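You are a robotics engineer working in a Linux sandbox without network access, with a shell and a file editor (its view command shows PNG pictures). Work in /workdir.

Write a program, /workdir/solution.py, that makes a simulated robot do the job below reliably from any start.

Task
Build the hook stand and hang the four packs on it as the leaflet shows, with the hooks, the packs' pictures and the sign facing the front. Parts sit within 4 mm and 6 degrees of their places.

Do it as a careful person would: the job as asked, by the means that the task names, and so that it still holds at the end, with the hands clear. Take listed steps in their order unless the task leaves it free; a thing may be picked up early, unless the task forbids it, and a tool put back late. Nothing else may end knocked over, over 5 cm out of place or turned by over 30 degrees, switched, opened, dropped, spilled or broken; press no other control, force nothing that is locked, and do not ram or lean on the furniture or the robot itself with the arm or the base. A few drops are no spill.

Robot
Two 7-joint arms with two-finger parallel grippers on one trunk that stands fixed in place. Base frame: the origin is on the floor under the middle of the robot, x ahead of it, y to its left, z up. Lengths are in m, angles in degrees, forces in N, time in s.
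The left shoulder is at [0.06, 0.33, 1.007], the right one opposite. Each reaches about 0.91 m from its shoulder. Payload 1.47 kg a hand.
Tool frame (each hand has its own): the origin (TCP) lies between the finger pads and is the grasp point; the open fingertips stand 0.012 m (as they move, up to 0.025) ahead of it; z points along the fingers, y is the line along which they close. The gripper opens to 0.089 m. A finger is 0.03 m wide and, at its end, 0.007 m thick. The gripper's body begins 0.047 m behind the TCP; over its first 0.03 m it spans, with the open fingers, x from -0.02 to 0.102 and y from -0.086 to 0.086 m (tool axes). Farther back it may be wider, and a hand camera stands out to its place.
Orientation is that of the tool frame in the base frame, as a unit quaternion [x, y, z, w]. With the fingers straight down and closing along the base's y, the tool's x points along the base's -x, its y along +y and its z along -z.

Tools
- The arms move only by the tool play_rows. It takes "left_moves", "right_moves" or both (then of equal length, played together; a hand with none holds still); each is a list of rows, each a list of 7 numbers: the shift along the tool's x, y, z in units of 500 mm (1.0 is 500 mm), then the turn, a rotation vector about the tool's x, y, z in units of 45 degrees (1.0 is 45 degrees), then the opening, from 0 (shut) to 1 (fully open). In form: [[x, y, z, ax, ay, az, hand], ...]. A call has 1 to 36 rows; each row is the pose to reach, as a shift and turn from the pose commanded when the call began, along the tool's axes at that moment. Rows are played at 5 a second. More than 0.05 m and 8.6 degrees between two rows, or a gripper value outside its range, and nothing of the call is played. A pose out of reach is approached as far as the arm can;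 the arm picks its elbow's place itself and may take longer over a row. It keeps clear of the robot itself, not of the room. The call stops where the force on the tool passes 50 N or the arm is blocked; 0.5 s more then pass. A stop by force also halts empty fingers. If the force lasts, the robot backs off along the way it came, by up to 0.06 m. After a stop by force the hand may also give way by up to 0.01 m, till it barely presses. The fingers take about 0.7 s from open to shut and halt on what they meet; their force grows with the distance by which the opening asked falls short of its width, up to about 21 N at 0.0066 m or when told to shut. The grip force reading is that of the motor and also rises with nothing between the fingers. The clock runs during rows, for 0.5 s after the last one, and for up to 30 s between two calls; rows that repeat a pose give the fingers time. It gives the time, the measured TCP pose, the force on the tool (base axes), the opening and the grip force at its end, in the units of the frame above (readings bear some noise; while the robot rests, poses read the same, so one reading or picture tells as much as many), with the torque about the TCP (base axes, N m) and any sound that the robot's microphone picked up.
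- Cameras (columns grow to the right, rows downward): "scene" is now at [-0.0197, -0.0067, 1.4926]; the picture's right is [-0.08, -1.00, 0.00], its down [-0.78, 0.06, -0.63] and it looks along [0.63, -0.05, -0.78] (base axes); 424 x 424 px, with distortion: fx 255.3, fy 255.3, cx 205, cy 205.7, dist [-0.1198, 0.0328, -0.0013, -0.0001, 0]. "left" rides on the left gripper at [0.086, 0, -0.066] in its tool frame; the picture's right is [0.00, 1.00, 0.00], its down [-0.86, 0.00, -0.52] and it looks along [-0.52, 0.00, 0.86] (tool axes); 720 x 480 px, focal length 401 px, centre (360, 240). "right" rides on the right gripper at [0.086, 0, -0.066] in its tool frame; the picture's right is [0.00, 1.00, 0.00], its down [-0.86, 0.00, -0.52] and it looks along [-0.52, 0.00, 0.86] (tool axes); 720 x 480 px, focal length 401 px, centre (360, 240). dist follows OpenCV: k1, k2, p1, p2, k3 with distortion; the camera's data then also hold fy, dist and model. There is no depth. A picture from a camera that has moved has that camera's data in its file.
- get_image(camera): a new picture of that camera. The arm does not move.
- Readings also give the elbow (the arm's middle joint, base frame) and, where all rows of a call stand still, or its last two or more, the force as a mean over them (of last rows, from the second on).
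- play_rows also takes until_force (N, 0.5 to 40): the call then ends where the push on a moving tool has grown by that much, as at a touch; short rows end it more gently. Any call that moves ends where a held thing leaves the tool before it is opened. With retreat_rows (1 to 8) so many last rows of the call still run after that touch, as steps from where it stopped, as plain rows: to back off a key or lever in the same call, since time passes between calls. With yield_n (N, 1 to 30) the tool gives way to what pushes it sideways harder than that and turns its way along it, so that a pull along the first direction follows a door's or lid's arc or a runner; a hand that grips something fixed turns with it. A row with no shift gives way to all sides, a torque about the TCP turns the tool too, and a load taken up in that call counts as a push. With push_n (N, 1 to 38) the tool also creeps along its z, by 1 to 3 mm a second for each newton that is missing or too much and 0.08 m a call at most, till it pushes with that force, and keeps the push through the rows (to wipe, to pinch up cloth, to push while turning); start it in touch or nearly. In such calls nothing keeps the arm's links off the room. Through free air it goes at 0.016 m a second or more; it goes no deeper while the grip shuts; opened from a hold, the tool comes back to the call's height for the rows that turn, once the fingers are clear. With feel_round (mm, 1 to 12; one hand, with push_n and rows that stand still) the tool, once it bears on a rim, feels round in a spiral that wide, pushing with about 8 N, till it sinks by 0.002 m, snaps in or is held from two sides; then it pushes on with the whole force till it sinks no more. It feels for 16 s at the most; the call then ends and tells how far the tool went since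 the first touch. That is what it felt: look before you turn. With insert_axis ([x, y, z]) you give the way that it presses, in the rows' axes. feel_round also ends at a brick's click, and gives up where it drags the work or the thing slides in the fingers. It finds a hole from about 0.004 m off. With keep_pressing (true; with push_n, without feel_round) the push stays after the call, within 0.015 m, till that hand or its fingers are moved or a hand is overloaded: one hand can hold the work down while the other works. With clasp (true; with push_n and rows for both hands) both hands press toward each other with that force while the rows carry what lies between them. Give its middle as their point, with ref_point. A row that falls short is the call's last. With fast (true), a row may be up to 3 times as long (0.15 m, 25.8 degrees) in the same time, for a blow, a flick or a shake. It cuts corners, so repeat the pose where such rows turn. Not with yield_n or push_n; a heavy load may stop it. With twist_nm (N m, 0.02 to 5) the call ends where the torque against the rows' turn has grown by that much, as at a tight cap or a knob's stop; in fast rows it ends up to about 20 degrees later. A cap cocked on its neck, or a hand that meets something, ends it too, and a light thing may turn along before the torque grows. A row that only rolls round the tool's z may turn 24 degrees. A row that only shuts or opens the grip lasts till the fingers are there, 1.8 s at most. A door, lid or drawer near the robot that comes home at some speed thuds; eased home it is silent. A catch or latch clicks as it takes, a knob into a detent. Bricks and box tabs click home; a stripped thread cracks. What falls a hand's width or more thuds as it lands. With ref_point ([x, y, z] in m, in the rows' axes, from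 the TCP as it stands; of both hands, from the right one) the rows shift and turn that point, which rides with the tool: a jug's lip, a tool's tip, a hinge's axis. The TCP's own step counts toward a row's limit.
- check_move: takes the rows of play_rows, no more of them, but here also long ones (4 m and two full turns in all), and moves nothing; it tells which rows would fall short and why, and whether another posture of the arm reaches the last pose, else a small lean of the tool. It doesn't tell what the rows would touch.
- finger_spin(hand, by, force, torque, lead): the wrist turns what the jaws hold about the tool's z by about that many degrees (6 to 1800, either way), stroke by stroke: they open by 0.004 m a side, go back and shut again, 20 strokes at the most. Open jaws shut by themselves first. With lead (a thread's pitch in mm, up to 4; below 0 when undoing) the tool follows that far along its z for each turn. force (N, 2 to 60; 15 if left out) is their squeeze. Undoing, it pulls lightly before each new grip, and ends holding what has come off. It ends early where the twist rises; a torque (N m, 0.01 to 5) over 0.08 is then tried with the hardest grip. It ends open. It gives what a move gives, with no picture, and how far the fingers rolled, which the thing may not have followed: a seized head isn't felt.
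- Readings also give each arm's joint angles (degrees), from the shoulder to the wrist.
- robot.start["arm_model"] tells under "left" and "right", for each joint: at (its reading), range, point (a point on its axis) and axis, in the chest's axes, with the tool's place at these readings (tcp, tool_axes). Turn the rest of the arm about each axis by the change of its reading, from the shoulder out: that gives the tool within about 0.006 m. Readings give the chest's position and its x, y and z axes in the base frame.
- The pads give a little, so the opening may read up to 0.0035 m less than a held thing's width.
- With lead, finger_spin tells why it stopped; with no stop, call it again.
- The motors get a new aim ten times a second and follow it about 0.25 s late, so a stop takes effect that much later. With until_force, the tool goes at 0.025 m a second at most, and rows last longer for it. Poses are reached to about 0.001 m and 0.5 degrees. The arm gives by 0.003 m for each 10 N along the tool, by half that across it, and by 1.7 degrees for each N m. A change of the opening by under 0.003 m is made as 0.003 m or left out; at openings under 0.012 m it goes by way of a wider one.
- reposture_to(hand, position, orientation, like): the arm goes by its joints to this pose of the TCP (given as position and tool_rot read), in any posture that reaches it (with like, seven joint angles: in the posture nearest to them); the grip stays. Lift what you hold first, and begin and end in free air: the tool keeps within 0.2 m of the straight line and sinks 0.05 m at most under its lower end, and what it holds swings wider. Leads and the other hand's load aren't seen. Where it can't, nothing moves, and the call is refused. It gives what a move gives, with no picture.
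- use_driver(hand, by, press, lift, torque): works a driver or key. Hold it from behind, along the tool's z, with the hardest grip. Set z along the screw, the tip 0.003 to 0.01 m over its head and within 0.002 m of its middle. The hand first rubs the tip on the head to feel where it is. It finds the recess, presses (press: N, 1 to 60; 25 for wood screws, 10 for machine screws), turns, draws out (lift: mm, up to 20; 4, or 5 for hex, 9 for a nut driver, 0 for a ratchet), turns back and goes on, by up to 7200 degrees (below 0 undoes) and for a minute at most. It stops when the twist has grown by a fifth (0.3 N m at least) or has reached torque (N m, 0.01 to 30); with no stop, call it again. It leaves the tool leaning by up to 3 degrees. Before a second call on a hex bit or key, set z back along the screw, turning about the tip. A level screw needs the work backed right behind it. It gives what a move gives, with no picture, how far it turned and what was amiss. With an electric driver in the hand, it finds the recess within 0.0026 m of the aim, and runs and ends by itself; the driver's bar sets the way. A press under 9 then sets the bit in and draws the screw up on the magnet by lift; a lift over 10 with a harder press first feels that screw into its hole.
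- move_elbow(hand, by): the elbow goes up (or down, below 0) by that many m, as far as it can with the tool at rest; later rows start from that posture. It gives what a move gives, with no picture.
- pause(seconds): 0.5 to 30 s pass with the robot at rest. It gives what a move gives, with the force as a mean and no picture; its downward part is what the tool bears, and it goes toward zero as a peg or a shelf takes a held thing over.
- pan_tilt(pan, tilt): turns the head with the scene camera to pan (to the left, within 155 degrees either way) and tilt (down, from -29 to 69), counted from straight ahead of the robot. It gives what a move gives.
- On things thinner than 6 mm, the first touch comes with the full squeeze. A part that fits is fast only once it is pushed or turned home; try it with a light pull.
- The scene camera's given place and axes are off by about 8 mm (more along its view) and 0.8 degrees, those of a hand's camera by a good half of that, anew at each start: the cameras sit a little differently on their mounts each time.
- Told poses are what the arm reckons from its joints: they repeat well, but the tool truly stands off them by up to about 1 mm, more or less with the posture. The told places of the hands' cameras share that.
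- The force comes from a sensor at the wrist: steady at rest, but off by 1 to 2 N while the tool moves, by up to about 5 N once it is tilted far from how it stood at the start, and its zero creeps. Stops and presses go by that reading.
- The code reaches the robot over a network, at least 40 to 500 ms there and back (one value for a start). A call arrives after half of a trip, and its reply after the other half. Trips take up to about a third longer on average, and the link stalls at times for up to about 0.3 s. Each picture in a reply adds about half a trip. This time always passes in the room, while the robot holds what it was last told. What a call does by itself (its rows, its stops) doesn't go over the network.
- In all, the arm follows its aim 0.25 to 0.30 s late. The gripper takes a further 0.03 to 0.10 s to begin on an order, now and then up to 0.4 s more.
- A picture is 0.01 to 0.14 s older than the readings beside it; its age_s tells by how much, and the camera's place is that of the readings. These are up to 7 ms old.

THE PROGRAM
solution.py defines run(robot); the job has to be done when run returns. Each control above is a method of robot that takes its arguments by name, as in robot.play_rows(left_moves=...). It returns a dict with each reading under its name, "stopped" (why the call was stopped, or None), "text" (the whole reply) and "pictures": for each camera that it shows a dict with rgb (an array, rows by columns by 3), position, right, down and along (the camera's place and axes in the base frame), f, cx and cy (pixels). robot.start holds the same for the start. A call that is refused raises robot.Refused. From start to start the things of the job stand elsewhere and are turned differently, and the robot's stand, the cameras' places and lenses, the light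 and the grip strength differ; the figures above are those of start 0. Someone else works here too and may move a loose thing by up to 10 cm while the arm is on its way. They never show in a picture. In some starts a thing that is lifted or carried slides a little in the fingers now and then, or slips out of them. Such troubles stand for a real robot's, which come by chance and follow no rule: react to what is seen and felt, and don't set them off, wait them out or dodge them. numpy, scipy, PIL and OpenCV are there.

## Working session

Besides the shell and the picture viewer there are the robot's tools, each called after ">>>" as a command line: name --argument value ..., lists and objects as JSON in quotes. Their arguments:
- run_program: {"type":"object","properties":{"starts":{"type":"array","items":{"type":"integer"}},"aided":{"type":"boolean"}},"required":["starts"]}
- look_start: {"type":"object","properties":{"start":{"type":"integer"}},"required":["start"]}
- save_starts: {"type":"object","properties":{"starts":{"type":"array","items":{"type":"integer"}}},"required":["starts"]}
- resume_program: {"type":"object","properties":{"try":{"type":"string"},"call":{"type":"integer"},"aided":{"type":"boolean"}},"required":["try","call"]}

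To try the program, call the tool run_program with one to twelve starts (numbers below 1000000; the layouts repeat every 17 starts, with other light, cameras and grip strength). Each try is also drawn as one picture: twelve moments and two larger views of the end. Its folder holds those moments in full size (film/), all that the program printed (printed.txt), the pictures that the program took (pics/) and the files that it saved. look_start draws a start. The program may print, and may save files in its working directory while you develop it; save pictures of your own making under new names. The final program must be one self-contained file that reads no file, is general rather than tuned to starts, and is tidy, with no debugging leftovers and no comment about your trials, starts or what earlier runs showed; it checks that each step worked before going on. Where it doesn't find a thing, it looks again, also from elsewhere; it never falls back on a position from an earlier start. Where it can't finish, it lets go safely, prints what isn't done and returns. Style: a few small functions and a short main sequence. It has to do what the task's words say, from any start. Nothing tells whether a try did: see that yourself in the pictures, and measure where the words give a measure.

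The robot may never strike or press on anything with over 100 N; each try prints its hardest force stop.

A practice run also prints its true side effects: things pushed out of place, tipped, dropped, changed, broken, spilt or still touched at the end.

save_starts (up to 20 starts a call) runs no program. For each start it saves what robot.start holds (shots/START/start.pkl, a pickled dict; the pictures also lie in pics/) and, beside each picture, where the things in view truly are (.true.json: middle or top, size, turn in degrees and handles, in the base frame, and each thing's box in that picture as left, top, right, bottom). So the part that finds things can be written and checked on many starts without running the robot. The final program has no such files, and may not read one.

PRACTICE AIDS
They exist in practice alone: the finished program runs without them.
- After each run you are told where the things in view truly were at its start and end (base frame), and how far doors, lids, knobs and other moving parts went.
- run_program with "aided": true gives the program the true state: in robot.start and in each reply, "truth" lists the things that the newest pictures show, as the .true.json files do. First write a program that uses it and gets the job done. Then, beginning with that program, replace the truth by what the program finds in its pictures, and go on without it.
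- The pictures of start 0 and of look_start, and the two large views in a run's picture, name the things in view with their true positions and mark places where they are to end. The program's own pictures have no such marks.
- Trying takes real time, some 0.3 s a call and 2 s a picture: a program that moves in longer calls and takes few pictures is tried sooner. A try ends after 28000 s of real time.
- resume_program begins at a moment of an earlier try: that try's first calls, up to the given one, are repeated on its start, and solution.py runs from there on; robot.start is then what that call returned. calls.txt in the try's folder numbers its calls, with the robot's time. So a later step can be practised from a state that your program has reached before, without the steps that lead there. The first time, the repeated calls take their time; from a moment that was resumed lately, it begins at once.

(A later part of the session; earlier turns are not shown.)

```bash
cd /workdir && cat src/1*.py src/2*.py
```

```text
"""Builds the hook stand and hangs the four packs in the leaflet's order.

Every thing has a box model. Its pose is found by fitting the model's edges to the hand cameras'
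pictures, and the same models keep the arms clear of the table, the shelf and the other things.
Poses are 4x4 matrices in metres; models are written in millimetres, with their front toward -y.
"""
from collections import namedtuple
from contextlib import suppress
from functools import cached_property, lru_cache, partial
from itertools import chain, islice, permutations, product, repeat
from operator import itemgetter

import cv2
import numpy as np
from numpy.linalg import inv, norm
from scipy.spatial import cKDTree
from scipy.spatial.transform import Rotation

MM = 0.001
TABLE = 0.74
OPEN = 0.0888
DOWN = np.array([0, 0, -1.0])
# Ranges of hue, saturation and value, with the table taken as a grey of value 1.
COLOURS = dict(pale=(-35, 325, 0, 0.25, 0.3, 9), dark=(-35, 325, 0, 0.6, 0, 0.75), red=(-35, 14, 0.3, 1, 0.15, 9),
               wood=(16, 42, 0.28, 1, 0.2, 9), yellow=(35, 85, 0.3, 1, 0.2, 9), green=(100, 170, 0.28, 1, 0.15, 9),
               teal=(175, 225, 0.3, 1, 0.2, 9), purple=(235, 310, 0.28, 1, 0.15, 9), mirror=(-35, 325, 0, 1, 0, 9))
PACKS = ('red', 'yellow', 'green', 'purple')

# tool: the tool's pose in the part's frame. entry: the same before the jaws shut and set a loose part square.
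Grasp = namedtuple('Grasp', 'tool entry width cost is_square')


class Trouble(Exception):
    """A step did not work, but may when it is tried again."""


class NoGrasp(Trouble):
    """No hand can take a thing onward from where it is."""


class Lost(Exception):
    """A thing is nowhere to be seen."""


# ---------------------------------------------------------------- geometry

def pose(rotation=np.eye(3), place=(0, 0, 0)):
    result = np.eye(4)
    result[:3, :3], result[:3, 3] = rotation, place
    return result


def shift(x=0.0, y=0.0, z=0.0):
    return pose(place=(x, y, z))


def turn(axis, degrees):
    return pose(cv2.Rodrigues(np.radians(degrees) * np.eye(3)['xyz'.index(axis)])[0])


def apply(frame, points):
    return points @ frame[:3, :3].T + frame[:3, 3]


def rotvec(rotation):
    return Rotation.from_matrix(rotation[:3, :3]).as_rotvec()


def apart(a, b):
    """The distance (m) and the angle (degrees) between two poses."""
    return norm(a[:3, 3] - b[:3, 3]), np.degrees(norm(rotvec(a[:3, :3].T @ b[:3, :3])))


def box_distance(boxes, points):
    """For each point, how far it is outside the nearest box (below 0 inside)."""
    low, high = boxes.T[..., None]
    along = np.ascontiguousarray(points.T)[:, None]
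    return np.maximum(low - along, along - high).max(0).min(0)


def hidden(boxes, points, eye):
    """Which points the boxes hide from the eye."""
    length = norm(points - eye, axis=1)
    rays = np.ascontiguousarray((points - eye).T) / length + 1e-12
    a, b = (boxes.T - eye[:, None])[..., None] / rays[:, None]
    enter, leave = np.minimum(a, b).max(0), np.maximum(a, b).min(0)
    return (np.minimum(leave, length) - np.maximum(enter, 0) > 0.2 * MM).any(0)


# ---------------------------------------------------------------- models

def as_boxes(rows):
    return np.array(rows, float).reshape(-1, 3, 2) * MM


def tube(x, y, outer, inner, low, high):
    return [(x - outer, x - inner, y - outer, y + outer, low, high),
            (x + inner, x + outer, y - outer, y + outer, low, high),
            (x - inner, x + inner, y - outer, y - inner, low, high),
            (x - inner, x + inner, y + inner, y + outer, low, high)]


def outline(*corners):
    return [(a, b, 0) for a, b in zip(corners, corners[1:] + corners[:1])]


def patch(colour, xs, ys, zs, normal=(0, 0, 0)):
    return [(*point, *normal, list(COLOURS).index(colour)) for point in product(xs, ys, zs)]


def line_samples(a, b, radius=0.0, count=None):
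    """Rows of point, direction and (for the side of a round rod) signed radius."""
    count = count or int(np.clip(norm(b - a) / (2 * MM), 1, 30))
    points = np.linspace(a, b, count + 2)[1:-1]
    return np.c_[points, np.tile([*(b - a) / norm(b - a), radius], (count, 1))]


def box_edges(boxes, count):
    """Samples of the edges of a union of boxes, without its flat seams."""
    for box, axis, ends in product(boxes, range(3), product((0, 1), repeat=2)):
        across = [(axis + 1) % 3, (axis + 2) % 3]
        a, b = box[:, 0].copy(), box[:, 1].copy()
        a[across] = b[across] = box[across, ends]
        rows = line_samples(a, b, count=count)
        filled = sum(box_distance(boxes, rows[:, :3] + np.array(side) @ np.eye(3)[across]) < 0
                     for side in product((-0.3 * MM, 0.3 * MM), repeat=2))
        yield rows[filled % 2 == 1]


def box_skin(box, spacing):
    axes = [np.linspace(low, high, int((high - low) / spacing) + 2) for low, high in box]
    points = np.stack(np.meshgrid(*axes), -1).reshape(-1, 3)
    return points[box_distance(box[None], points) > -1e-6]


def fingertip(width):
    """How far the fingertips stand ahead of the TCP; they swing on links of 55 mm."""
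    return np.sqrt(0.055 ** 2 - (width / 2 - 0.009) ** 2) - 0.030


@lru_cache(maxsize=None)
def hand_boxes(width):
    """The fingers, the gripper's body and, last, the camera, in the tool frame."""
    inner, tip = width / 2 / MM, fingertip(width) / MM
    finger = [(-15, 15, inner, inner + 7, tip - 10, tip),
              (-15, 15, inner, inner + 12.5, tip - 40, tip - 10),
              (-15, 15, inner, inner + 25, tip - 52, tip - 40),
              (-15, 15, min(inner, 38), min(inner + 50, 87), -90, tip - 52)]
    mirrored = [(x0, x1, -y1, -y0, z0, z1) for x0, x1, y0, y1, z0, z1 in finger]
    return as_boxes([*finger, *mirrored, (-29, 29, -54, 54, -90, -47), (-38, 38, -54, 54, -190, -90),
                     (-60, -33, -20, 20, -123, -80), (35, 85, -8, 8, -128, -85), (72, 112, -17, 17, -100, -61)])


def grasps_round(skin, point, axis, width, past, cost=0):
    """Grasps that close along the axis at the point, from all directions in which the hand clears the skin."""
    closing = {'x': turn('z', 90), 'y': np.eye(4), 'z': turn('x', 90), 'across rod': turn('x', 84.7)}[axis]
    back = shift(z=past * MM - fingertip(width * MM))
    for angle, flip in product(range(0, 360, 10), (0, 180)):
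        tool = shift(*np.array(point) * MM) @ closing @ turn('y', angle) @ turn('z', flip)
        local = apply(inv(tool @ back), skin)
        pinched = local[(abs(local[:, 0]) < 0.012) & (abs(local[:, 1]) > (width / 2 - 1) * MM)]
        bite = fingertip(width * MM) - pinched[:, 2].min(initial=1)
        if bite > 0.005 and box_distance(hand_boxes(width * MM), local).min() > -0.5 * MM:
            for skew in (0, 8, -8, 16, -16):
                yield Grasp(tool @ back, tool @ turn('x', skew) @ back, width * MM,
                            cost + 0.1 * abs(skew) + 150 * max(0.012 - bite, 0), not skew)


class Shape:
    """boxes: its body. bulk: more of it, with no edges to fit. lines: printed or round edges.

    spots: points of known colour, each seen from the side of its normal; the first leads searches.
    grips: (point between the pads, closing axis, width, how far the fingertips pass that point, cost).
    rests: the ways in which it can lie on the table, as turns about y and then x, the proper one first.
    tips: such turns from which it tips into a handier rest when it is let go just above the table.
    leans: such turns in which it may come to lie against another thing.
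    twins: how many turns about its z leave it the same. squeeze: how far under its width the jaws are sent.
    """

    def __init__(self, boxes=(), bulk=(), lines=(), spots=(), grips=(), rests=((0, 0),), tips=(), leans=(), twins=1,
                 spacing=5, per_edge=None, squeeze=OPEN, hangs=False):
        self.squeeze, self.hangs = squeeze, hangs
        self.boxes = as_boxes([*boxes, *bulk])
        self.opaque = as_boxes(boxes)
        drawn = [line_samples(np.array(a) * MM, np.array(b) * MM, r * MM) for a, b, r in lines]
        self.edges = np.vstack([*box_edges(self.opaque, per_edge), *drawn])
        self.spots = np.array(spots, float).reshape(-1, 7) * ([MM] * 3 + [1] * 4)
        self.skin = np.vstack([box_skin(box, spacing * MM) for box in self.boxes] or [self.edges[:, :3]])
        self.middle = (self.skin.min(0) + self.skin.max(0)) / 2
        self.balance = np.average(self.boxes.mean(2), 0, np.ptp(self.boxes, axis=2).prod(1)) if boxes else self.middle
        self.size = norm(np.ptp(self.skin, axis=0))
        self.is_long = self.size > 0.15
        self.rests = [self.resting(*turns) for turns in rests]
        self.stops = self.rests + [shift(z=0.008) @ self.resting(*turns) for turns in tips]
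        self.lies = self.rests + [self.resting(*turns) for turns in leans]
        self.grasps = [grasp for grip in grips for grasp in grasps_round(self.skin, *grip)]
        self.twins = [turn('z', 360 * k / twins) for k in range(twins)]

    def resting(self, y, x):
        turned = turn('x', x) @ turn('y', y)
        return shift(z=TABLE - apply(turned, self.skin)[:, 2].min()) @ turned


def low_grips(point, axis, width):
    """Grips for a thing that has fallen over, where the table keeps slanted fingers from going far."""
    return [(point, axis, width, past, 1.5 - past / 10) for past in (8, 3, -2, -7)]


def pack_shape(colour):
    hole = [line for y in (-0.7, 0.7) for line in outline(
        *((5 * np.cos(a), y, 85 + 5 * np.sin(a)) for a in np.radians(range(-20, 201, 10))))[:-1]]
    return Shape([(-19.8, 19.8, -12, 12, 0, 70), (-19.8, 19.8, -0.7, 0.7, 70, 97)], lines=hole,
                 spots=patch(colour, [0, -13, 13], [0], [73]) + patch(colour, [-13, 13], [0], [88])
                 + patch(colour, [-20], [0], [15, 45], (-1, 0, 0))
                 + patch(colour, [20], [0], [15, 45], (1, 0, 0))
                 + patch(colour, [-15, 15], [-12], [5, 21, 50], (0, -1, 0))
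                 + patch('pale', [-13, 13], [12], [28, 45, 62], (0, 1, 0)),
                 grips=[((0, 0, 72), 'x', 40, 14), *low_grips((0, 0, 55), 'x', 40), *low_grips((0, 0, 55), 'y', 24),
                        ((0, 0, 72), 'y', 24, 14, 2), ((0, 0, 10), 'x', 40, 2, 2), ((0, 0, 10), 'y', 24, 2, 2)],
                 rests=[(0, 0), (0, 90), (0, -90), (90, 0), (-90, 0)], squeeze=0.003, hangs=True)


def on_leaflet(right, up):
    """A point of the leaning sheet, from its middle."""
    return right, 0.47 * up - 20, 274 + 0.883 * up


def leaflet_frame(left, right, low, high):
    return outline(*(on_leaflet(*at) for at in ((left, low), (right, low), (right, high), (left, high))))


def leaflet_patch(colour, rights, ups):
    return [row for at in product(rights, ups) for row in patch(colour, *zip(on_leaflet(*at)))]


SEATS = (-99, -33, 33, 99)
RIBS = (21, -21, 45, -45, 87, -87, 111, -111)
ROD = np.array([(0, -7.5, -17.2), (0, -68, -11.6)])
BASE = Shape([(-155, 155, -64.8, 64.8, 0, 7.4), (-60, 60, -64.8, -61, 7.4, 12.5),
              *tube(-135, 30, 12.2, 9.5, 7.4, 50), *tube(135, 30, 12.2, 9.5, 7.4, 50)],
             lines=outline((-60, -55, 7.6), (60, -55, 7.6), (60, -27, 7.6), (-60, -27, 7.6)),
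             spots=patch('yellow', [0, -30, 30, -55, 55], [-31], [8])
             + patch('teal', [-140, -85, 85, 140], [-50, 0, 50], [8]) + patch('teal', [-40, 0, 40], [35], [8]),
             grips=[((x, 30, 40), axis, 25, 12) for x in (135, -135) for axis in 'xy'])
BOARD = Shape([(-100, 100, -100, 100, 0, 11.7), (-95, 95, -19, -11, 11.7, 50),
               *tube(-45, 60, 17, 9.8, 11.7, 37), *tube(45, 60, 17, 9.8, 11.7, 37)],
              spots=patch('wood', [0, -48, 48, -92, 92], [-88, -50, 20], [12])
              + patch('wood', [-85, 0, 85], [88], [12]))
POST = Shape([(-7.8, 7.8, -7.8, 7.8, 0, 159.5), (-4.8, 4.8, -4.8, 4.8, 159.5, 202)],
             spots=patch('mirror', [0], [0], [160]), twins=4, per_edge=12,
             grips=[grip for axis in 'xy'
                    for grip in (((0, 0, 186), axis, 10, 18), *low_grips((0, 0, 135), axis, 15.6))],
             rests=[(0, 0), (0, 90)], leans=[(0, 81), (0, 99)])
BAR = Shape([(-125.5, 125.5, -4, 4, 1, 21), *tube(-135, 0, 9.5, 5.4, 0, 22), *tube(135, 0, 9.5, 5.4, 0, 22),
             *((x - 1.5, x + 1.5, -4, 4, 21, 25.4) for x in RIBS)],
            spots=patch('yellow', RIBS, [0], [23.5]) + patch('dark', [-135, -99, -66, 0, 66, 99, 135], [0], [16]),
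            grips=[*(((x, 0, 13), 'y', 8, 8, abs(x) / 150) for x in (0, 66, -66, 105, -105)),
                   *(((x, 0, 11), 'z', 20, 7, 1 + abs(x) / 150) for x in (0, 66, -66)),
                   *(((x, 0, 13.2), 'z', 24.4, 7, 2) for x in (99, -99))],
            rests=[(0, 0), (0, 90), (0, 145)], twins=2)
SIGN = Shape([(-125.4, 125.4, -2, 2, 8.3, 58), *tube(-135, 0, 9.6, 5.4, 0, 28), *tube(135, 0, 9.6, 5.4, 0, 28)],
             spots=patch('yellow', [135, -135], [7.5, -7.5], [26])
             + patch('yellow', [-118, -50, 0, 50, 118], [-1.7], [52], (0, -1, 0))
             + patch('pale', [-100, -50, 0, 50, 100], [1.7], [30], (0, 1, 0)),
             grips=[*(((x, 0, 42), 'y', 4, 18, abs(x) / 150) for x in (0, 55, -55, 100, -100)),
                    *(((x, 0, 14), 'z', 28, past, 1) for x in (143, -143) for past in (3.5, 0))],
             rests=[(0, 0), (0, 90), (0, -90), (0, 104), (0, -104)])
HOOK = Shape([(-9, 9, -7.3, 7.3, 0, 2.8), (-9, 9, -7.3, -4.5, -20, 0), (-9, 9, 4.5, 7.3, -20, 0)],
             bulk=[(-2, 2, y - 5, y + 5, z - 2, z + 2) for _, y, z in np.linspace(*ROD, 13)[1::2]],
             lines=[(*ROD, 2), (*ROD, -2)], spots=patch('mirror', [0], [0], [-5]),
             grips=[((0, 0, -4), 'y', 15, 7),
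                    *(((x, 0, z), 'y', 15, 0, 0.7) for x in (-6.5, 0, 6.5) for z in (-4, -10, -15)),
                    *(((0, y, z), 'x', 18, 0, 0.7) for y in (-8, -2, 4) for z in (-4, -9, -14)),
                    *(((x, 0, -8.6), 'z', 22.8, 0, 1.2) for x in (-5, 0, 5)),
                    *(((0, -48, -13.5), axis, 4.3, past, 2)
                      for axis in ('x', 'across rod') for past in (4, 0, -4, -8))],
             rests=[(0, 6), (90, 6), (-90, 6), (180, 11), (0, -90)],
             tips=[(30, 6), (-30, 6), (130, 0), (-130, 0), (0, -55)],
             leans=[(0, -25), (90, -25), (-90, -25), (180, -25)])
# How a hook leans within its play on a rail, and how it is cocked if one end lands on a rib.
SAG = turn('x', 2.5)
PERCHES = [shift(x * MM, 0, 2.6 * MM) @ turn('y', -x - 12 * np.sign(x)) for x in range(-10, 11, 2) if x]
LEAFLET = Shape(bulk=[(-320, 320, -130, 110, 115, 145), (-900, 900, 95, 110, 0, 700),
                      *((-215, 215, -105 + 18 * k, -65 + 18 * k, 140 + 33 * k, 175 + 33 * k) for k in range(8))],
                lines=leaflet_frame(-210, 210, -148.5, 148.5) + leaflet_frame(106, 199, -104, -65)
                + leaflet_frame(0, 102, -141, 119),
                spots=leaflet_patch('dark', (152, 115, 190), (-98, -69))
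                + leaflet_patch('pale', (115, 190), (-122, -47)),
                spacing=18)
< truncated lines 290-361 >
...icture['f'], np.array([picture['cx'], picture['cy']]) - 0.5
        self.image = cv2.GaussianBlur(np.float32(picture['rgb']), (0, 0), 0.7)

    @property
    def camera(self):
        return self.tool @ self.arm.mount @ self.mount

    @cached_property
    def colours(self):
        """For each of the COLOURS, which pixels may be of it."""
        hsv = cv2.cvtColor(self.image / self.arm.grey, cv2.COLOR_RGB2HSV)
        hsv[..., 0] = (hsv[..., 0] + 35) % 360 - 35
        return np.array([cv2.inRange(hsv, ranges[::2], ranges[1::2]) > 0 for ranges in COLOURS.values()])

    @cached_property
    def edge_distance(self):
        """For eight directions, each pixel's distance to an edge that faces that way."""
        dx, dy = cv2.Sobel(self.image, -1, 1, 0), cv2.Sobel(self.image, -1, 0, 1)
        facing = np.arctan2(2 * (dx * dy).sum(2), (dx * dx - dy * dy).sum(2)) / 2
        edges = cv2.Canny(np.uint8(self.image), 14, 28, L2gradient=True) > 0
        return np.array([cv2.distanceTransform(np.uint8(~edges | (abs(np.sin(facing - k * np.pi / 8)) > 0.35)),
                                               cv2.DIST_L2, 3) for k in range(8)])

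    def carrier(self, part):
        """From the frame that the part's pose is given in to the camera's."""
        return inv(self.arm.mount) if part.holder is self.arm else inv(self.camera) @ part.frame

    def pixels(self, points):
        return points[..., :2] / np.maximum(points[..., 2:], 1e-3) * self.focal + self.centre

    def lookup(self, points):
        """The rows and columns of points in the camera's frame, and which are in the picture."""
        exact = np.rint(self.pixels(points)).astype(int)
        inside = np.clip(exact, 3, np.array(self.image.shape[1::-1]) - 4)
        return inside[..., 1], inside[..., 0], (inside == exact).all(-1)

    def visible(self, points, blockers):
        """Which points are in the picture and, if any blockers are given, not behind them or the fingers."""
        seen = self.lookup(points)[2]
        solids = [(part.shape.opaque, inv(self.carrier(part) @ part.pose))
                  for part in blockers if part.pose is not None]
        solids += [(hand_boxes(part.holder.width), inv(self.carrier(part)))
                   for part in blockers if part.holder not in (None, self.arm)]
        if blockers:
            solids.append((hand_boxes(self.width + 0.002)[:9] + np.array([-0.5, 0.5]) * MM, self.arm.mount))
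        for boxes, frame in solids:
            seen[seen] = ~hidden(boxes, apply(frame, points[seen]), frame[:3, 3])
        return seen

    def model_edges(self, part, blockers, every=1):
        """The part's edge points in sight, in the camera's frame, and their normals in the picture."""
        frame, edges = self.carrier(part) @ part.pose, part.shape.edges[::every]
        points = apply(frame, edges[:, :3])
        side = np.cross(points, edges[:, 3:6] @ frame[:3, :3].T)
        length = norm(side, axis=1, keepdims=True) + 1e-12
        points = points + edges[:, 6:] * side / length
        seen = self.visible(points, [] if part.shape is PADS else blockers)
        seen &= length[:, 0] > 0.2 * norm(points, axis=1)
        return points[seen], side[seen, :2] / norm(side[seen, :2], axis=1, keepdims=True)

    def model_spots(self, part, blockers):
        frame, spots = self.carrier(part) @ part.pose, part.shape.spots
        points = apply(frame, spots[:, :3])
        toward = -(spots[:, 3:6] @ frame[:3, :3].T * points).sum(1) / norm(points, axis=1)
        seen = self.visible(points, [other for other in blockers if other is not part])
        seen &= (toward > 0.2) | ~spots[:, 3:6].any(1)
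        return points[seen], spots[seen, 6].astype(int)

    def unexplained(self, known):
        """Which pixels are near a strong edge that is none of the known parts'."""
        edges = cv2.Canny(np.uint8(self.image), 30, 60, L2gradient=True)
        for part in known:
            for box in part.shape.boxes:
                corners = apply(self.carrier(part) @ part.pose, np.array(list(product(*box))))
                if corners[:, 2].min() > 0.02:
                    cv2.polylines(edges, [np.int32(self.pixels(corners[ROUND_A_BOX]))], False, 0, 7)
        return cv2.blur(edges, (21, 21)) > 8

    def edge_offsets(self, points, normals, radius):
        """How many pixels along its normal each point is from an edge of the picture (nan: none)."""
        steps = np.arange(-radius - 1, radius + 1.1, 0.5)
        lines = self.pixels(points)[:, None] + normals[:, None] * steps[:, None]
        tangents = normals[:, None, ::-1] * (1, -1)
        a, b, c = (cv2.remap(self.image, np.float32(lines + tangents * k), None, cv2.INTER_CUBIC,
                             borderMode=cv2.BORDER_REPLICATE) for k in (-1.5, 0, 1.5))
        profile = (a + b + c) / 3
        slope = norm(profile[:, 2:] - profile[:, :-2], axis=2)
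        before, at, after = slope[:, :-2], slope[:, 1:-1], slope[:, 2:]
        peaks = (at > before) & (at >= after) & (at > 3.5) & (at > norm(c - a, axis=2)[:, 2:-2] / 2)
        offsets = steps[2:-2] + (after - before) / np.maximum(8 * at - 4 * (before + after), 1e-6)
        merit = peaks * np.minimum(at, 4 * radius) * np.exp(-(steps[2:-2] / radius) ** 2)
        return np.where(peaks.any(1), offsets[np.arange(len(points)), merit.argmax(1)], np.nan)


def edge_equations(part, view, radius):
    """The edges' offsets, and how they change as the part and as the camera shift and turn."""
    points, normals = view.model_edges(part, view.parts)
    offsets = view.edge_offsets(points, normals, radius) if len(points) else np.zeros(0)
    found = np.isfinite(offsets)
    points, normals, depth = points[found], normals[found], points[found, 2:]
    slope = np.c_[normals, -(normals * points[:, :2] / depth).sum(1)] * view.focal / depth
    carrier = view.carrier(part)
    lever = points - apply(carrier, pivot(part))
    by_part = np.c_[slope @ carrier[:3, :3], np.cross(lever, slope) @ carrier[:3, :3]]
    return offsets[found], by_part, -np.c_[slope, np.cross(points, slope)]


def pivot(part):
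    return np.array([0, 0, 0.01]) if part.holder else part.pose[:3, 3]


def nudge(step, about=np.zeros(3)):
    return shift(*(about + step[:3])) @ pose(cv2.Rodrigues(step[3:])[0]) @ shift(*-about)


def fit(slack, views, radii=NEAR):
    """Moves the keys of slack (parts, and arms or views for their cameras) till models and pictures agree."""
    slots = {key: slice(6 * k, 6 * k + 6) for k, key in enumerate(slack)}
    scale = np.concatenate(list(slack.values()))
    moved = np.zeros(len(scale))
    for radius in radii:
        blocks = []
        for part, view in product((key for key in slack if isinstance(key, Part)), views):
            if part.shape is PADS and part.holder is not view.arm:
                continue
            offsets, by_part, by_camera = edge_equations(part, view, radius)
            block = np.zeros((len(offsets), len(scale) + 1))
            block[:, slots[part]], block[:, -1] = by_part, offsets
            for owner in slots.keys() & ({view.arm} if part.holder is view.arm else {view.arm, view}):
                block[:, slots[owner]] = by_camera
            blocks.append(block)
        slopes, offsets = np.vstack(blocks)[:, :-1] * scale, np.vstack(blocks)[:, -1]
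        step = np.zeros(len(scale))
        for tolerance in radius * np.geomspace(1, 0.25, 6):
            weights = (1 + ((offsets - slopes @ step) / tolerance) ** 2) ** -2 / (radius / 2) ** 2
            step = np.linalg.solve(slopes.T * weights @ slopes + np.eye(len(scale)),
                                   slopes.T @ (weights * offsets) - moved)
        moved += step
        for key, slot in slots.items():
            if isinstance(key, Part):
                key.pose = nudge((step * scale)[slot], pivot(key)) @ key.pose
            else:
                key.mount = key.mount @ nudge((step * scale)[slot])


def edge_hits(part, view):
    """For each of the part's edge points in sight, whether the picture has an edge there."""
    points, normals = view.model_edges(part, view.parts)
    if not len(points):
        return []
    return list(abs(view.edge_offsets(points, normals, 2.5)) < np.maximum(1.3, 0.5 * MM * view.focal / points[:, 2]))


def agreement(part, views, share=0.0):
    """From 0 to 1, how well the pictures bear out at least that share of the part's edges, and its colours.

    Colours do not count in the shade of a hand that holds the part.
    """
    edges, spots = [hit for view in views for hit in edge_hits(part, view)], []
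    for view in () if part.holder else views:
        points, colours = view.model_spots(part, view.parts)
        spots.extend(view.colours[(colours, *view.lookup(points)[:2])])
    return sum(edges) / max(len(edges), share * len(part.shape.edges), 25) * (sum(spots) + 2) / (len(spots) + 2)


def aligned(view, known):
    """The view, with its camera's pose corrected by the known parts."""
    fit({view: SWAYING, **dict.fromkeys(known, FIXED)}, [view], MEDIUM)
    return view


def others(part, view):
    return [other for other in view.parts if other is not part and other.pose is not None]


def is_possible(part, where, view):
    """Whether the part, at that pose, is outside the table and all other things."""
    edges = apply(where, part.shape.edges[:, :3])
    return edges[:, 2].min() > TABLE - 7 * MM and all(
        box_distance(other.shape.boxes, apply(inv(other.world), edges)).min() > -2.5 * MM
        for other in others(part, view))


def best_fit(part, views, slack, starts, share=0.0):
    """Fits the part from each of the poses, the likeliest first, and keeps the best; gives its agreement."""
    best = 0, part.pose
    for part.pose in starts:
        fit({part: slack}, views, MEDIUM)
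        score = agreement(part, views, share)
        if score > best[0] + 0.02 and (slack is not FALLEN or is_possible(part, part.pose, views[0])):
            best = score, part.pose
    part.pose = best[1]
    return best[0]


def rock(part, views, share):
    """Turns a fallen part this way and that for as long as it then fits better; gives its agreement."""
    before, score = 0, best_fit(part, views, FALLEN, [part.pose], share)
    while score > before + 0.04:
        abouts = apply(part.pose, np.linspace(part.shape.skin.min(0), part.shape.skin.max(0), 3))
        turned = [nudge(np.r_[0, 0, 0, sense * angle * axis], about) @ part.pose
                  for angle, sense, axis, about in product((0.1, 0.2, 0.4), (1, -1), part.pose[:3, :3].T, abouts)]
        before, score = score, best_fit(part, views, FALLEN, [part.pose, *turned], share)
    return score


def lead_places(part, view, mask, height, wanted):
    """Wanted places at that height where the part's leading spot may be, in tiles of 10 cm."""
    rays = np.c_[(np.c_[columns, rows] - view.centre) / view.focal, np.ones(len(rows))] @ view.camera[:3, :3].T
    rays = rays[rays[:, 2] < -0.05]
    places = view.camera[:2, 3] + rays[:, :2] * (height - view.camera[2, 3]) / rays[:, 2:]
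    cells = np.unique(np.rint(places / 0.004) @ (1, 1j)) * 0.004
    places = np.c_[cells.real, cells.imag, np.full(len(cells), height)]
    places = places[wanted(places)]
    places = places[view.visible(apply(inv(view.camera), places + (0, 0, 0.012)), others(part, view))]
    tiles = np.rint(places[:, :2] / 0.1) @ (1, 1j)
    return [places[tiles == tile] for tile in np.unique(tiles)]


def best_place(part, view, turned, places):
    """Of the places for the leading spot, the one where the part, so turned, looks most likely."""
    part.pose = shift(*(places.mean(0) - apply(turned, part.shape.spots[0, :3]))) @ turned
    points, normals = view.model_edges(part, [part], 1 + len(part.shape.edges) // 150)
    spots, colours = view.model_spots(part, [])
    if len(points) < 20:
        return 0, part.pose
    moves = ((places - places.mean(0)) @ view.camera[:3, :3])[:, None]
    rows, columns, inside = view.lookup(spots + moves)
    colour = ((view.colours[colours, rows, columns] & inside).sum(1) + 1) / (len(spots) + 1)
    facing = np.rint(np.arctan2(normals[:, 1], normals[:, 0]) * 8 / np.pi).astype(int) % 8
    rows, columns, inside = view.lookup(points + moves)
    miss = view.edge_distance[facing, rows, columns] * points[:, 2] / view.focal
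    score = colour * (inside * np.maximum(1 - miss / 0.008, 0)).mean(1)
    return score.max(), shift(*(places[score.argmax()] - places.mean(0))) @ part.pose


def around(middle, reach):
    return lambda places: (abs(places[:, :2] - middle[:2]) < reach).all(1)


def likely_poses(part, view, rests, wanted, swing):
    """Scores and poses of the part at the table's height, the best first; those beside a better one count less."""
    shape, guesses = part.shape, []
    mask = view.colours[int(shape.spots[0, 6])] & (len(rests) == 1 or view.unexplained(others(part, view)))
    for rest in rests:
        step = np.clip(0.8 / norm(np.ptp(apply(rest, shape.edges[:, :3])[:, :2], axis=0)), 4, 12)
        for places in lead_places(part, view, mask, apply(rest, shape.spots[0, :3])[2], wanted):
            tile = [best_place(part, view, turn('z', yaw) @ rest, places) for yaw in np.arange(-swing, swing, step)]
            guesses += [(score * 0.96 ** rank, where) for rank, (score, where) in enumerate(best_first(tile))]
    return best_first(guesses)


def best_first(guesses):
    return sorted(guesses, key=itemgetter(0), reverse=True)


def raised(part, views, score, where):
    """A guess, moved up the last picture's line of sight till it is possible and the first picture bears it out."""
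    spot = apply(where, part.shape.spots[0, :3])
    sight = views[-1].camera[:3, 3] - spot
    lifts = np.outer(np.arange(0, 0.045, 0.002), sight / sight[2])
    too_low = [k for k in range(0, len(lifts), 2) if not is_possible(part, shift(*lifts[k]) @ where, views[0])]
    lifts = lifts[max(too_low, default=0):]
    second, where = best_place(part, views[0], where, spot + lifts[:None if len(views) > 1 else 3])
    return score * second, where


def search(part, views, rests, wanted, swing=180):
    """Puts the part at the wanted place where it agrees best with the pictures; gives the agreement.

    rests are the ways in which it may lie; each is tried in the last picture at all headings within swing degrees.
    With several rests it is taken for a fallen thing, which may lie on another.
    """
    if len(rests) > 1:
        guesses = [raised(part, views, *guess) for guess in likely_poses(part, views[-1], rests, wanted, swing)[:40]]
        guesses, slack, share = best_first(guesses)[:24], FALLEN, 0.33 * len(views)
    else:
        guesses = likely_poses(part, views[-1], rests, wanted, min(swing, 180 / len(part.shape.twins)))
        guesses, slack, share = guesses[:10], ON_TABLE, 0.33
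    poses = [where for _, where in guesses]
    return best_fit(part, views, slack, poses + [where @ turn('z', 180) for where in poses[:2]], share)
```

```bash
cd /workdir && sed -n 286,330p src/1*.py; sed -n 1,35p src/2*.py; cat src/3*.py src/4*.py
```

```text
                + leaflet_frame(0, 102, -141, 119),
                spots=leaflet_patch('dark', (152, 115, 190), (-98, -69))
                + leaflet_patch('pale', (115, 190), (-122, -47)),
                spacing=18)
PADS = Shape(lines=[line for y in (-44.4, 44.4)
                    for line in (((-11, y, 10), (11, y, 10), 0), ((-14, y, 7), (-14, y, -14), 0))])


class Part:
    """A thing of the job. Its pose is in the frame of the hand that holds it, of its support or of the robot."""

    def __init__(self, name, shape, where=None, holder=None):
        self.name, self.shape, self.pose, self.holder = name, shape, where, holder
        self.support = self.grasp = None

    @property
    def frame(self):
        return self.holder.tool if self.holder else self.support.pose if self.support else np.eye(4)

    @property
    def world(self):
        return self.frame @ self.pose

    @property
    def middle(self):
        return apply(self.world, self.shape.middle)

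    @property
    def overhang(self):
        """How far aside of its middle it is held."""
        return abs(self.grasp.tool[0, 3])

    @property
    def freed(self):
        """Its pose once it is taken off what bears it."""
        return self.world @ shift(0, -0.06, 0.006) if self.support and self.shape.hangs else shift(z=0.05) @ self.world

    def settle(self, where, support=None):
        self.holder, self.support = None, support
        self.pose = inv(self.frame) @ where

    def misfit(self, where):
        """How far its middle is from where it would be at that pose (m), and how far it is turned (degrees)."""
        return (norm(self.middle - apply(where, self.shape.middle)),
                min(apart(self.world, where @ twin)[1] for twin in self.shape.twins))


# ---------------------------------------------------------------- seeing

# How far a fit expects a pose to be off: shifts (m), then turns (rad), in the axes that carry it.
ON_TABLE = (0.01, 0.01, 0.0003, 0.001, 0.001, 0.1)
SEATED = (0.001, 0.001, 0.0004, 0.01, 0.01, 0.02)
FALLEN = (0.005, 0.005, 0.002, 0.05, 0.05, 0.1)
UNMOVED = (0.001, 0.001, 0.0002, 0.0005, 0.0005, 0.002)
GRIPPED = (0.0002, 0.0001, 0.0002, 0.002, 0.002, 0.002)
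SLID = (0.0006, 0.0002, 0.001, 0.003, 0.02, 0.003)
FIXED = (1e-6,) * 6
MOUNTED = (0.006,) * 3 + (0.012,) * 3
SWAYING = (0.001,) * 3 + (0.003,) * 3
# Within how many pixels the rounds of a fit look for edges.
NEAR, MEDIUM, FAR = (6, 4, 3, 2.5), (8, 5, 3, 2.5), (16, 10, 6, 4, 3)
ROUND_A_BOX = [0, 1, 3, 2, 0, 4, 5, 1, 5, 7, 3, 7, 6, 2, 6, 4]


def camera_pose(picture):
    axes = np.array([picture['right'], picture['down'], picture['along']]).T
    return pose(Rotation.from_matrix(axes).as_matrix(), picture['position'])


class View:
    """One picture of a hand's camera, with the parts that may hide each other in it."""

    def __init__(self, arm, picture, parts):
        self.arm, self.parts, self.width = arm, parts, arm.width
        self.tool, self.mount = camera_pose(picture) @ inv(arm.told_mount), np.eye(4)
        self.focal, self.centre = picture['f'], np.array([picture['cx'], picture['cy']]) - 0.5
        self.image = cv2.GaussianBlur(np.float32(picture['rgb']), (0, 0), 0.7)

    @property
    def camera(self):


# ---------------------------------------------------------------- moving

STAND_OFF = 0.055
HOPELESS = 7


def aimed(place, yaw, pitch=0):
    """A tool pose. At yaw 0 the camera is on the robot's side; pitch swings the fingers away from it."""
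    return shift(*place) @ turn('z', yaw) @ turn('y', 180 - pitch)


def lean(tools):
    """0 for fingers that point straight down, 2 for level ones."""
    return 2 * (1 + tools[..., 2, 2])


def between(start, end, step):
    """Poses on the straight way to end, about step apart."""
    length, angle = apart(start, end)
    move = inv(start) @ end
    shares = np.linspace(0, 1, min(int(max(length / step, angle / 6)) + 2, 37))[1:]
    return [start @ nudge(share * np.r_[move[:3, 3], rotvec(move)]) for share in shares]


def play(goals, **options):
    """Takes each arm through its list of tool poses; tells whether nothing stopped them."""
    robot = next(iter(goals)).robot
    reply = robot.play_rows(**{f'{arm.side}_moves': arm.rows(poses) for arm, poses in goals.items()}, **options)
    for arm, poses in goals.items():
        arm.read(reply)
        length, angle = apart(arm.tool, poses[-1])
        arm.aim = arm.tool if reply['stopped'] or length > 0.002 or angle > 1 else poses[-1]
    return not reply['stopped']


class Arm:
    def __init__(self, robot, side):
        self.robot, self.side, self.opening, self.weight = robot, side, OPEN, 0.0
        self.outward = 1 if side == 'left' else -1
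        self.rest = aimed((0.3, 0.55 * self.outward, 1.1), 180)
        start = self.read(robot.start)
        model, chest = start['arm_model'][side], pose(np.transpose(start['chest axes']), start['chest position'])
        self.first_joints, self.aim = np.radians(model['at']), self.tool
        self.first_tool = chest @ pose(Rotation.from_matrix(np.transpose(model['tool_axes'])).as_matrix(), model['tcp'])
        self.points, self.axes = apply(chest, np.array(model['point'])), model['axis'] @ chest[:3, :3].T
        self.axes /= norm(self.axes, axis=1, keepdims=True)
        self.low, self.high = np.radians(model['range']).T + [[0.1], [-0.1]]
        self.low[3] = np.radians(30)
        self.told_mount = self.mount = inv(self.tool) @ camera_pose(start['pictures'][side])

    def read(self, reply):
        own = {key[len(self.side) + 1:]: value for key, value in reply.items() if key.startswith(self.side)}
        self.tool = pose(Rotation.from_quat(own['tool_rot']).as_matrix(), own['position'])
        self.joints, self.width = np.radians(own['joint angles']), own['grip_width']
        return reply

    def is_at(self, goal):
        return np.less(apart(self.tool, goal), (0.005, 2)).all()

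    def forward(self, joints):
        """The tool's pose, and a point and the axis of each joint."""
        rotation, place = np.eye(3), np.zeros(3)
        points, axes = np.empty((7, 3)), np.empty((7, 3))
        for k, angle in enumerate(joints - self.first_joints):
            points[k], axes[k] = rotation @ self.points[k] + place, rotation @ self.axes[k]
            rotation = rotation @ cv2.Rodrigues(self.axes[k] * angle)[0]
            place = points[k] - rotation @ self.points[k]
        return pose(rotation, place) @ self.first_tool, points, axes

    def upright(self, goal):
        """Rough joint angles for a tool pose, with the elbow up."""
        joints = np.radians([0.0, 0, 0, 90, 0, 70, 0])
        wrists = np.array([apply(goal, np.array([0, 0, -0.25])), self.forward(joints)[1][4]]) - self.points[0]
        joints[0] = -np.diff(np.arctan2(wrists[:, 1], wrists[:, 0]))[0] * self.axes[0, 2]
        tool, _, axes = self.forward(joints)
        rest = inv(tool) @ goal
        joints[6] = np.arctan2(rest[1, 0] - rest[0, 1], rest[0, 0] + rest[1, 1]) * (axes[6] @ tool[:3, 2])
        return joints

    def solve(self, goal, joints=None):
        """Joint angles for a tool pose, away from their limits; None if it is out of reach."""
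        if norm(apply(goal, np.array([0, 0, -0.25])) - self.points[0]) > 0.72:
            return None
        joints = self.upright(goal) if joints is None else joints
        for step in range(40):
            tool, points, axes = self.forward(joints)
            miss = np.r_[goal[:3, 3] - tool[:3, 3], 0.3 * cv2.Rodrigues(goal[:3, :3] @ tool[:3, :3].T)[0].ravel()]
            if step > 12 and norm(miss) < 0.3 * MM:
                return joints
            slopes = np.c_[np.cross(axes, tool[:3, 3] - points), 0.3 * axes]
            pull = (np.clip(joints, self.low + 0.2, self.high - 0.2) - joints) * (np.arange(7) != 3)
            weights = 25.0 * (pull != 0)
            pull[2], weights[2] = -joints[2], 1
            weights *= 1e-3 if step < 12 else 1e-5
            damping = np.diag(weights + 1e-5 + 0.3 * miss @ miss)
            change = np.linalg.solve(slopes @ slopes.T + damping, slopes @ miss + weights * pull)
            joints = np.clip(joints + change, self.low, self.high)
        return None

    def strain(self, tools):
        """How awkward tool poses are: leaning, stretched out, or with the wrist rolled near its stop."""
        reach = tools[..., :3, 3] - 0.25 * tools[..., :3, 2] - self.points[0]
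        rolled = -(tools[..., :2, 0] * reach[..., :2]).sum(-1) / norm(reach[..., :2], axis=-1)
        stretch = np.interp(norm(reach, axis=-1), (0.15, 0.3, 0.62, 0.68, 0.7, 0.72), (1, 0, 0, 0.3, 0.8, HOPELESS))
        return lean(tools) + stretch + 2 * np.maximum(rolled - 0.8, 0)

    def is_plain(self, joints):
        """Whether a swing to the posture neither bulges nor dips so far that the robot picks a way of its own."""
        way = np.array([self.forward(posture)[0][:3, 3] for posture in np.linspace(self.joints, joints, 17)])
        bulge = norm(way - np.linspace(way[0], way[-1], len(way)), axis=1).max()
        return bulge < 0.12 and way[:, 2].min() > way[[0, -1], 2].min() - 0.025

    def swing(self, joints, splits=4):
        """Goes to a posture by the joints, in shorter swings if the whole one is not plain or is refused."""
        goal, reply = self.forward(joints)[0], None
        if self.is_plain(joints):
            with suppress(self.robot.Refused):
                reply = self.read(self.robot.reposture_to(
                    hand=self.side, position=goal[:3, 3].tolist(), like=np.degrees(joints).tolist(),
                    orientation=Rotation.from_matrix(goal[:3, :3]).as_quat().tolist()))
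        if reply:
            self.aim = self.tool if reply['stopped'] else goal
            if reply['stopped']:
                raise Trouble(f'the {self.side} arm was {reply["stopped"]}')
        elif splits:
            for posture in ((self.joints + joints) / 2, joints):
                self.swing(posture, splits - 1)
        else:
            raise Trouble(f'the {self.side} arm does not get there')

    def rows(self, goals):
        moves = [inv(self.aim) @ goal for goal in goals]
        return np.array([[*move[:3, 3] / 0.5, *np.degrees(rotvec(move)) / 45, self.opening / OPEN]
                         for move in moves]).tolist()

    def slide(self, goal, step=0.015, **options):
        """Goes to a tool pose along a straight line; tells whether nothing stopped it."""
        return play({self: between(self.aim, goal, step)}, **options)

    def back_off(self):
        goal = self.aim @ shift(z=-STAND_OFF)
        if not self.slide(goal):  # A thing that has just left the fingers may end the call.
            self.slide(goal, until_force=10)

    def grip(self, opening):
        self.opening = float(np.clip(opening, 0, OPEN))
        play({self: [self.aim] * 3})

    def weigh(self):
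        """Comes to rest; gives how much more the hand bears than at the last rest (N)."""
        before, self.weight = self.weight, -self.read(self.robot.pause(seconds=0.5))[f'{self.side}_wrist_force'][2]
        return self.weight - before

    def look(self, parts):
        self.weigh()
        view = View(self, self.robot.get_image(camera=self.side)['pictures'][self.side], parts)
        self.tool = view.tool
        return view


FOREARM = as_boxes([(-60, 360, -95, 95, -60, 60)])
WRIST = as_boxes([(-55, 55, -55, 55, -300, -190)])
LEVERS = np.array([0.7, 0.6, 0.5, 0.4, 0.3, 0.3, 0.2])
NOTHING = np.zeros((0, 3))
SPARE = 0.014
TIGHT = 0.0015

Plan = namedtuple('Plan', 'cost arm grasp seat twin')


def gap(boxes, frame, points=NOTHING, caution=1):
    """How far the boxes, placed at frame, are from the table and, divided by caution, from the points; up to 5 cm."""
    local, near = apply(inv(frame), points), 0.05 * caution
    for axis in (2, 1, 0):
        local = local[(local[:, axis] > boxes[:, axis].min() - near) & (local[:, axis] < boxes[:, axis].max() + near)]
    lowest = (boxes * frame[2, :3, None]).min(2).sum(1).min() + frame[2, 3]
    return min(lowest - TABLE, box_distance(boxes, local).min(initial=near) / caution)


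def hand_fits(tools, width, points=NOTHING):
    """Whether the hand, shut or just open, can come along these tool poses to the last one, and leave it backward."""
    opened, last = hand_boxes(width + SPARE), tools[-1]
    return (last[2, 2] < 0.1 and gap(hand_boxes(width), last) > TIGHT
            and all(gap(opened, tool, points) > TIGHT for tool in (*tools[::-1], last @ shift(z=-STAND_OFF / 2)))
            and gap(opened, last @ shift(z=-STAND_OFF), points) > 0.008)


def limb(arm, joints):
    """The boxes of the wrist and the forearm, so posed, each set with its frame."""
    tool, places, axes = arm.forward(joints)
    along = axes[4] * arm.outward
    return [(WRIST, tool), (FOREARM, pose(np.c_[along, axes[5], np.cross(along, axes[5])], places[4]))]


def halo(arm, joints):
    """Points round the hand and the arm, so posed, with room to spare."""
    (_, tool), _ = links = limb(arm, joints)
    return np.vstack([apply(frame, box_skin(box + (-0.04, 0.04), 0.025))
                      for boxes, frame in [(hand_boxes(arm.width), tool), *links] for box in boxes])


def can_work(arm, tools, width, points):
    """Whether the hand and the arm fit along these tool poses and reach them in one posture."""
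    if not hand_fits(tools, width, points):
        return False
    joints = None
    for tool in (tools[-1] @ shift(z=-STAND_OFF), *tools):
        before, joints = joints, arm.solve(tool)
        if joints is None or (before is not None and abs(joints - before).max() > 0.8):
            return False
        if min(gap(boxes, frame, points) for boxes, frame in limb(arm, joints)) < 0.012:
            return False
    return True


class Bench:
    """The arms and the things, and how an arm gets about among them."""

    def __init__(self, robot):
        self.arms = Arm(robot, 'left'), Arm(robot, 'right')
        self.leaflet, self.base, self.board = Part('leaflet', LEAFLET), Part('base', BASE), Part('board', BOARD)
        self.bar, self.sign = Part('cross bar', BAR), Part('sign', SIGN)
        self.posts = [Part(f'post {k + 1}', POST) for k in range(2)]
        self.hooks = [Part(f'hook {k + 1}', HOOK) for k in range(4)]
        self.packs = [Part(f'{colour} pack', pack_shape(colour)) for colour in PACKS]
        self.todo = [*self.posts, self.bar, *self.hooks, *self.packs, self.sign]
        self.parts = [self.base, self.board, *self.todo, self.leaflet]
        self.just_located, self.random = False, np.random.default_rng(0)

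    def other(self, arm):
        return self.arms[arm is self.arms[0]]

    def load(self, arm):
        return [part for part in self.parts if part.holder is arm]

    def stand(self):
        """The base and what it bears."""
        return [part for part in self.parts if self.base in (part, part.support)]

    def nearer(self, point):
        """The free arm that is nearer to the point."""
        return min(self.arms, key=lambda arm: norm(arm.points[0] - point) + 9 * len(self.load(arm)))

    def skins(self, *but):
        """Points on all things but these."""
        return np.vstack([NOTHING] + [apply(part.world, part.shape.skin) for part in self.parts
                                      if part.pose is not None and part not in but])

    def obstacles(self, arm):
        other = self.other(arm)
        return np.vstack([self.skins(*self.load(arm)), halo(other, other.joints)])

    def room(self, arm, joints, points):
        """How far the arm, so posed, and its load, which may droop, are from the points and the table."""
        (_, tool), _ = links = limb(arm, joints)
        loads = [gap(part.shape.boxes, tool @ part.pose, points, 1 + 25 * part.overhang) for part in self.load(arm)]
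        return min(loads + [gap(boxes, frame, points) for boxes, frame in [(hand_boxes(arm.width), tool), *links]])

    def is_clear(self, arm, points, margin, start, end):
        """Whether a swing keeps the margin from the points, or is nearer only while it leaves or nears a tight end."""
        length = abs(end - start) @ LEVERS + 1e-6
        first, last = (self.room(arm, joints, points) - 0.003 for joints in (start, end))
        done = 0
        while done < length:
            room = self.room(arm, start + (end - start) * done / length, points)
            if room < min(margin, first + 0.05 * done, last + 0.05 * (length - done)):
                return False
            done += max(room, 0.008)
        return True

    def route(self, arm, joints):
        """Postures that lead to the given one. Ways grow up and back from both ends till two can be joined."""
        points, random = self.obstacles(arm), self.random
        outs, ins = [[arm.joints]], [[joints]]
        for count in range(300):
            margin = np.interp(count, (40, 150), (0.025, 0.012))
            is_clear = partial(self.is_clear, arm, points, margin)
            if is_clear(outs[-1][-1], ins[-1][-1]):
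                path = outs[-1] + ins[-1][::-1]
                for k in range(len(path) - 2, 0, -1):
                    if is_clear(path[k - 1], path[k + 1]):
                        del path[k]
                return path[1:]
            for ways in (outs, ins):
                tools = np.array([arm.forward(way[-1])[0] for way in ways])
                toward = random.normal(tools[0, :3, 3] + (-0.05, 0, 0.25), min(0.02 * count, 0.3)) - tools[:, :3, 3]
                k = norm(toward, axis=1).argmin()
                via = arm.solve(shift(*0.05 * toward[k] / norm(toward[k])) @ tools[k], ways[k][-1])
                least = min(0.6 * margin, self.room(arm, ways[k][-1], points) + MM)
                if via is not None and self.room(arm, via, points) > least and is_clear(ways[k][-1], via):
                    ways.append(ways[k] + [via])
        raise Trouble(f'the {arm.side} arm has no clear way')

    def go(self, arm, goal):
        joints = arm.solve(goal)
        if joints is None:
            raise Trouble(f'the {arm.side} arm does not reach')
        if not arm.is_at(goal):
            for posture in self.route(arm, joints):
                arm.swing(posture)

    def park(self, arm):
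        self.go(arm, arm.rest)

    def set_jaws(self, arm, opening):
        """Opens or shuts an empty hand, which is parked first if its fingers would touch something."""
        points = self.skins()
        if min(gap(hand_boxes(width), arm.tool, points) for width in np.linspace(arm.width, opening, 8)) < 0.004:
            self.park(arm)
        arm.grip(opening)

    def make_way(self, arm):
        if not self.load(self.other(arm)):
            self.park(self.other(arm))

    def travel(self, arm, goal):
        self.make_way(arm)
        self.go(arm, goal)

    def on_table(self, points, margin=0.03):
        """Which points are within the table, which stands in front of the leaflet."""
        local = apply(inv(self.leaflet.pose), points)
        return (abs(local[..., 0]) < 0.69 - margin) & (abs(local[..., 1] + 0.255) < 0.355 - margin)

    def plan(self, part, seats):
        """The handiest way to carry the part to one of the seats, which are all level alike; None if there is none."""
        start, points = part.world, self.skins(part)
        arms = [part.holder] if part.holder else self.arms
        grasps = [part.grasp._replace(tool=inv(part.pose))] if part.holder else [
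            grasp for grasp in part.shape.grasps if (grasp.is_square or not part.support)
            and hand_fits([start @ grasp.entry], grasp.width)]
        grasps = list(filter(seats[0].admits, grasps))
        if not grasps:
            return None
        tools, entries, _, costs, _ = map(np.array, zip(*grasps))
        goals = list(product(seats, part.shape.twins))
        picks, puts = start @ entries, np.array([seat.at(0) @ twin @ tools for seat, twin in goals])
        hovers = np.array([seat.at(seat.hover) @ twin @ tools for seat, twin in goals])
        costs = costs + [[seat.cost] for seat, _ in goals] - 0.04 * (picks[..., :3, 0] * puts[..., :3, 0]).sum(-1)
        totals = np.array([costs + arm.strain(picks) * (not part.holder)
                           + np.maximum(arm.strain(hovers), arm.strain(puts)) for arm in arms])

        @lru_cache(maxsize=None)
        def can_pick(a, g):
            return part.holder or can_work(arms[a], [part.freed @ entries[g], picks[g]], grasps[g].width, points)

        for _ in range(4000):
            a, s, g = np.unravel_index(totals.argmin(), totals.shape)
            if totals[a, s, g] > HOPELESS:
                break
            if not can_pick(a, g):
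                totals[a, :, g] = np.inf
            elif can_work(arms[a], [hovers[s, g], puts[s, g]], grasps[g].width - 0.004, points):
                return Plan(totals[a, s, g], arms[a], grasps[g], *goals[s])
            totals[a, s, g] = np.inf
        return None

    def inspect(self, arm, point, distance, suits=lambda sight: True):
        """A picture of the point from the handiest line of sight that suits; None if the camera gets to none."""
        self.make_way(arm)
        points, options = self.obstacles(arm), []
        aim = apply(arm.mount, distance * np.array([0, -0.1, 1]))
        for yaw, pitch in product(range(0, 360, 20), (-20, 0, 20, 40)):
            tool = aimed(point, yaw, pitch) @ shift(*-aim)
            if suits((point - (tool @ arm.mount)[:3, 3]) / distance):
                options.append((arm.strain(tool) + 0.002 * apart(tool, arm.tool)[1], tool))
        for _, tool in sorted(options, key=lambda option: option[0]):
            joints = arm.solve(tool)
            if joints is not None and self.room(arm, joints, points) > 0.025:
                self.travel(arm, tool)
                return arm.look(self.parts)
        return None

    def look_about(self, arm, point, distance, steep=0.0):
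        """Pictures of the point, each from another side."""
        sights = []
        while view := self.inspect(arm, point, distance, lambda sight: sight[2] < -steep and all(
                norm(sight - before) > 0.6 for before in sights)):
            sights.append((point - view.camera[:3, 3]) / distance)
            yield view
```

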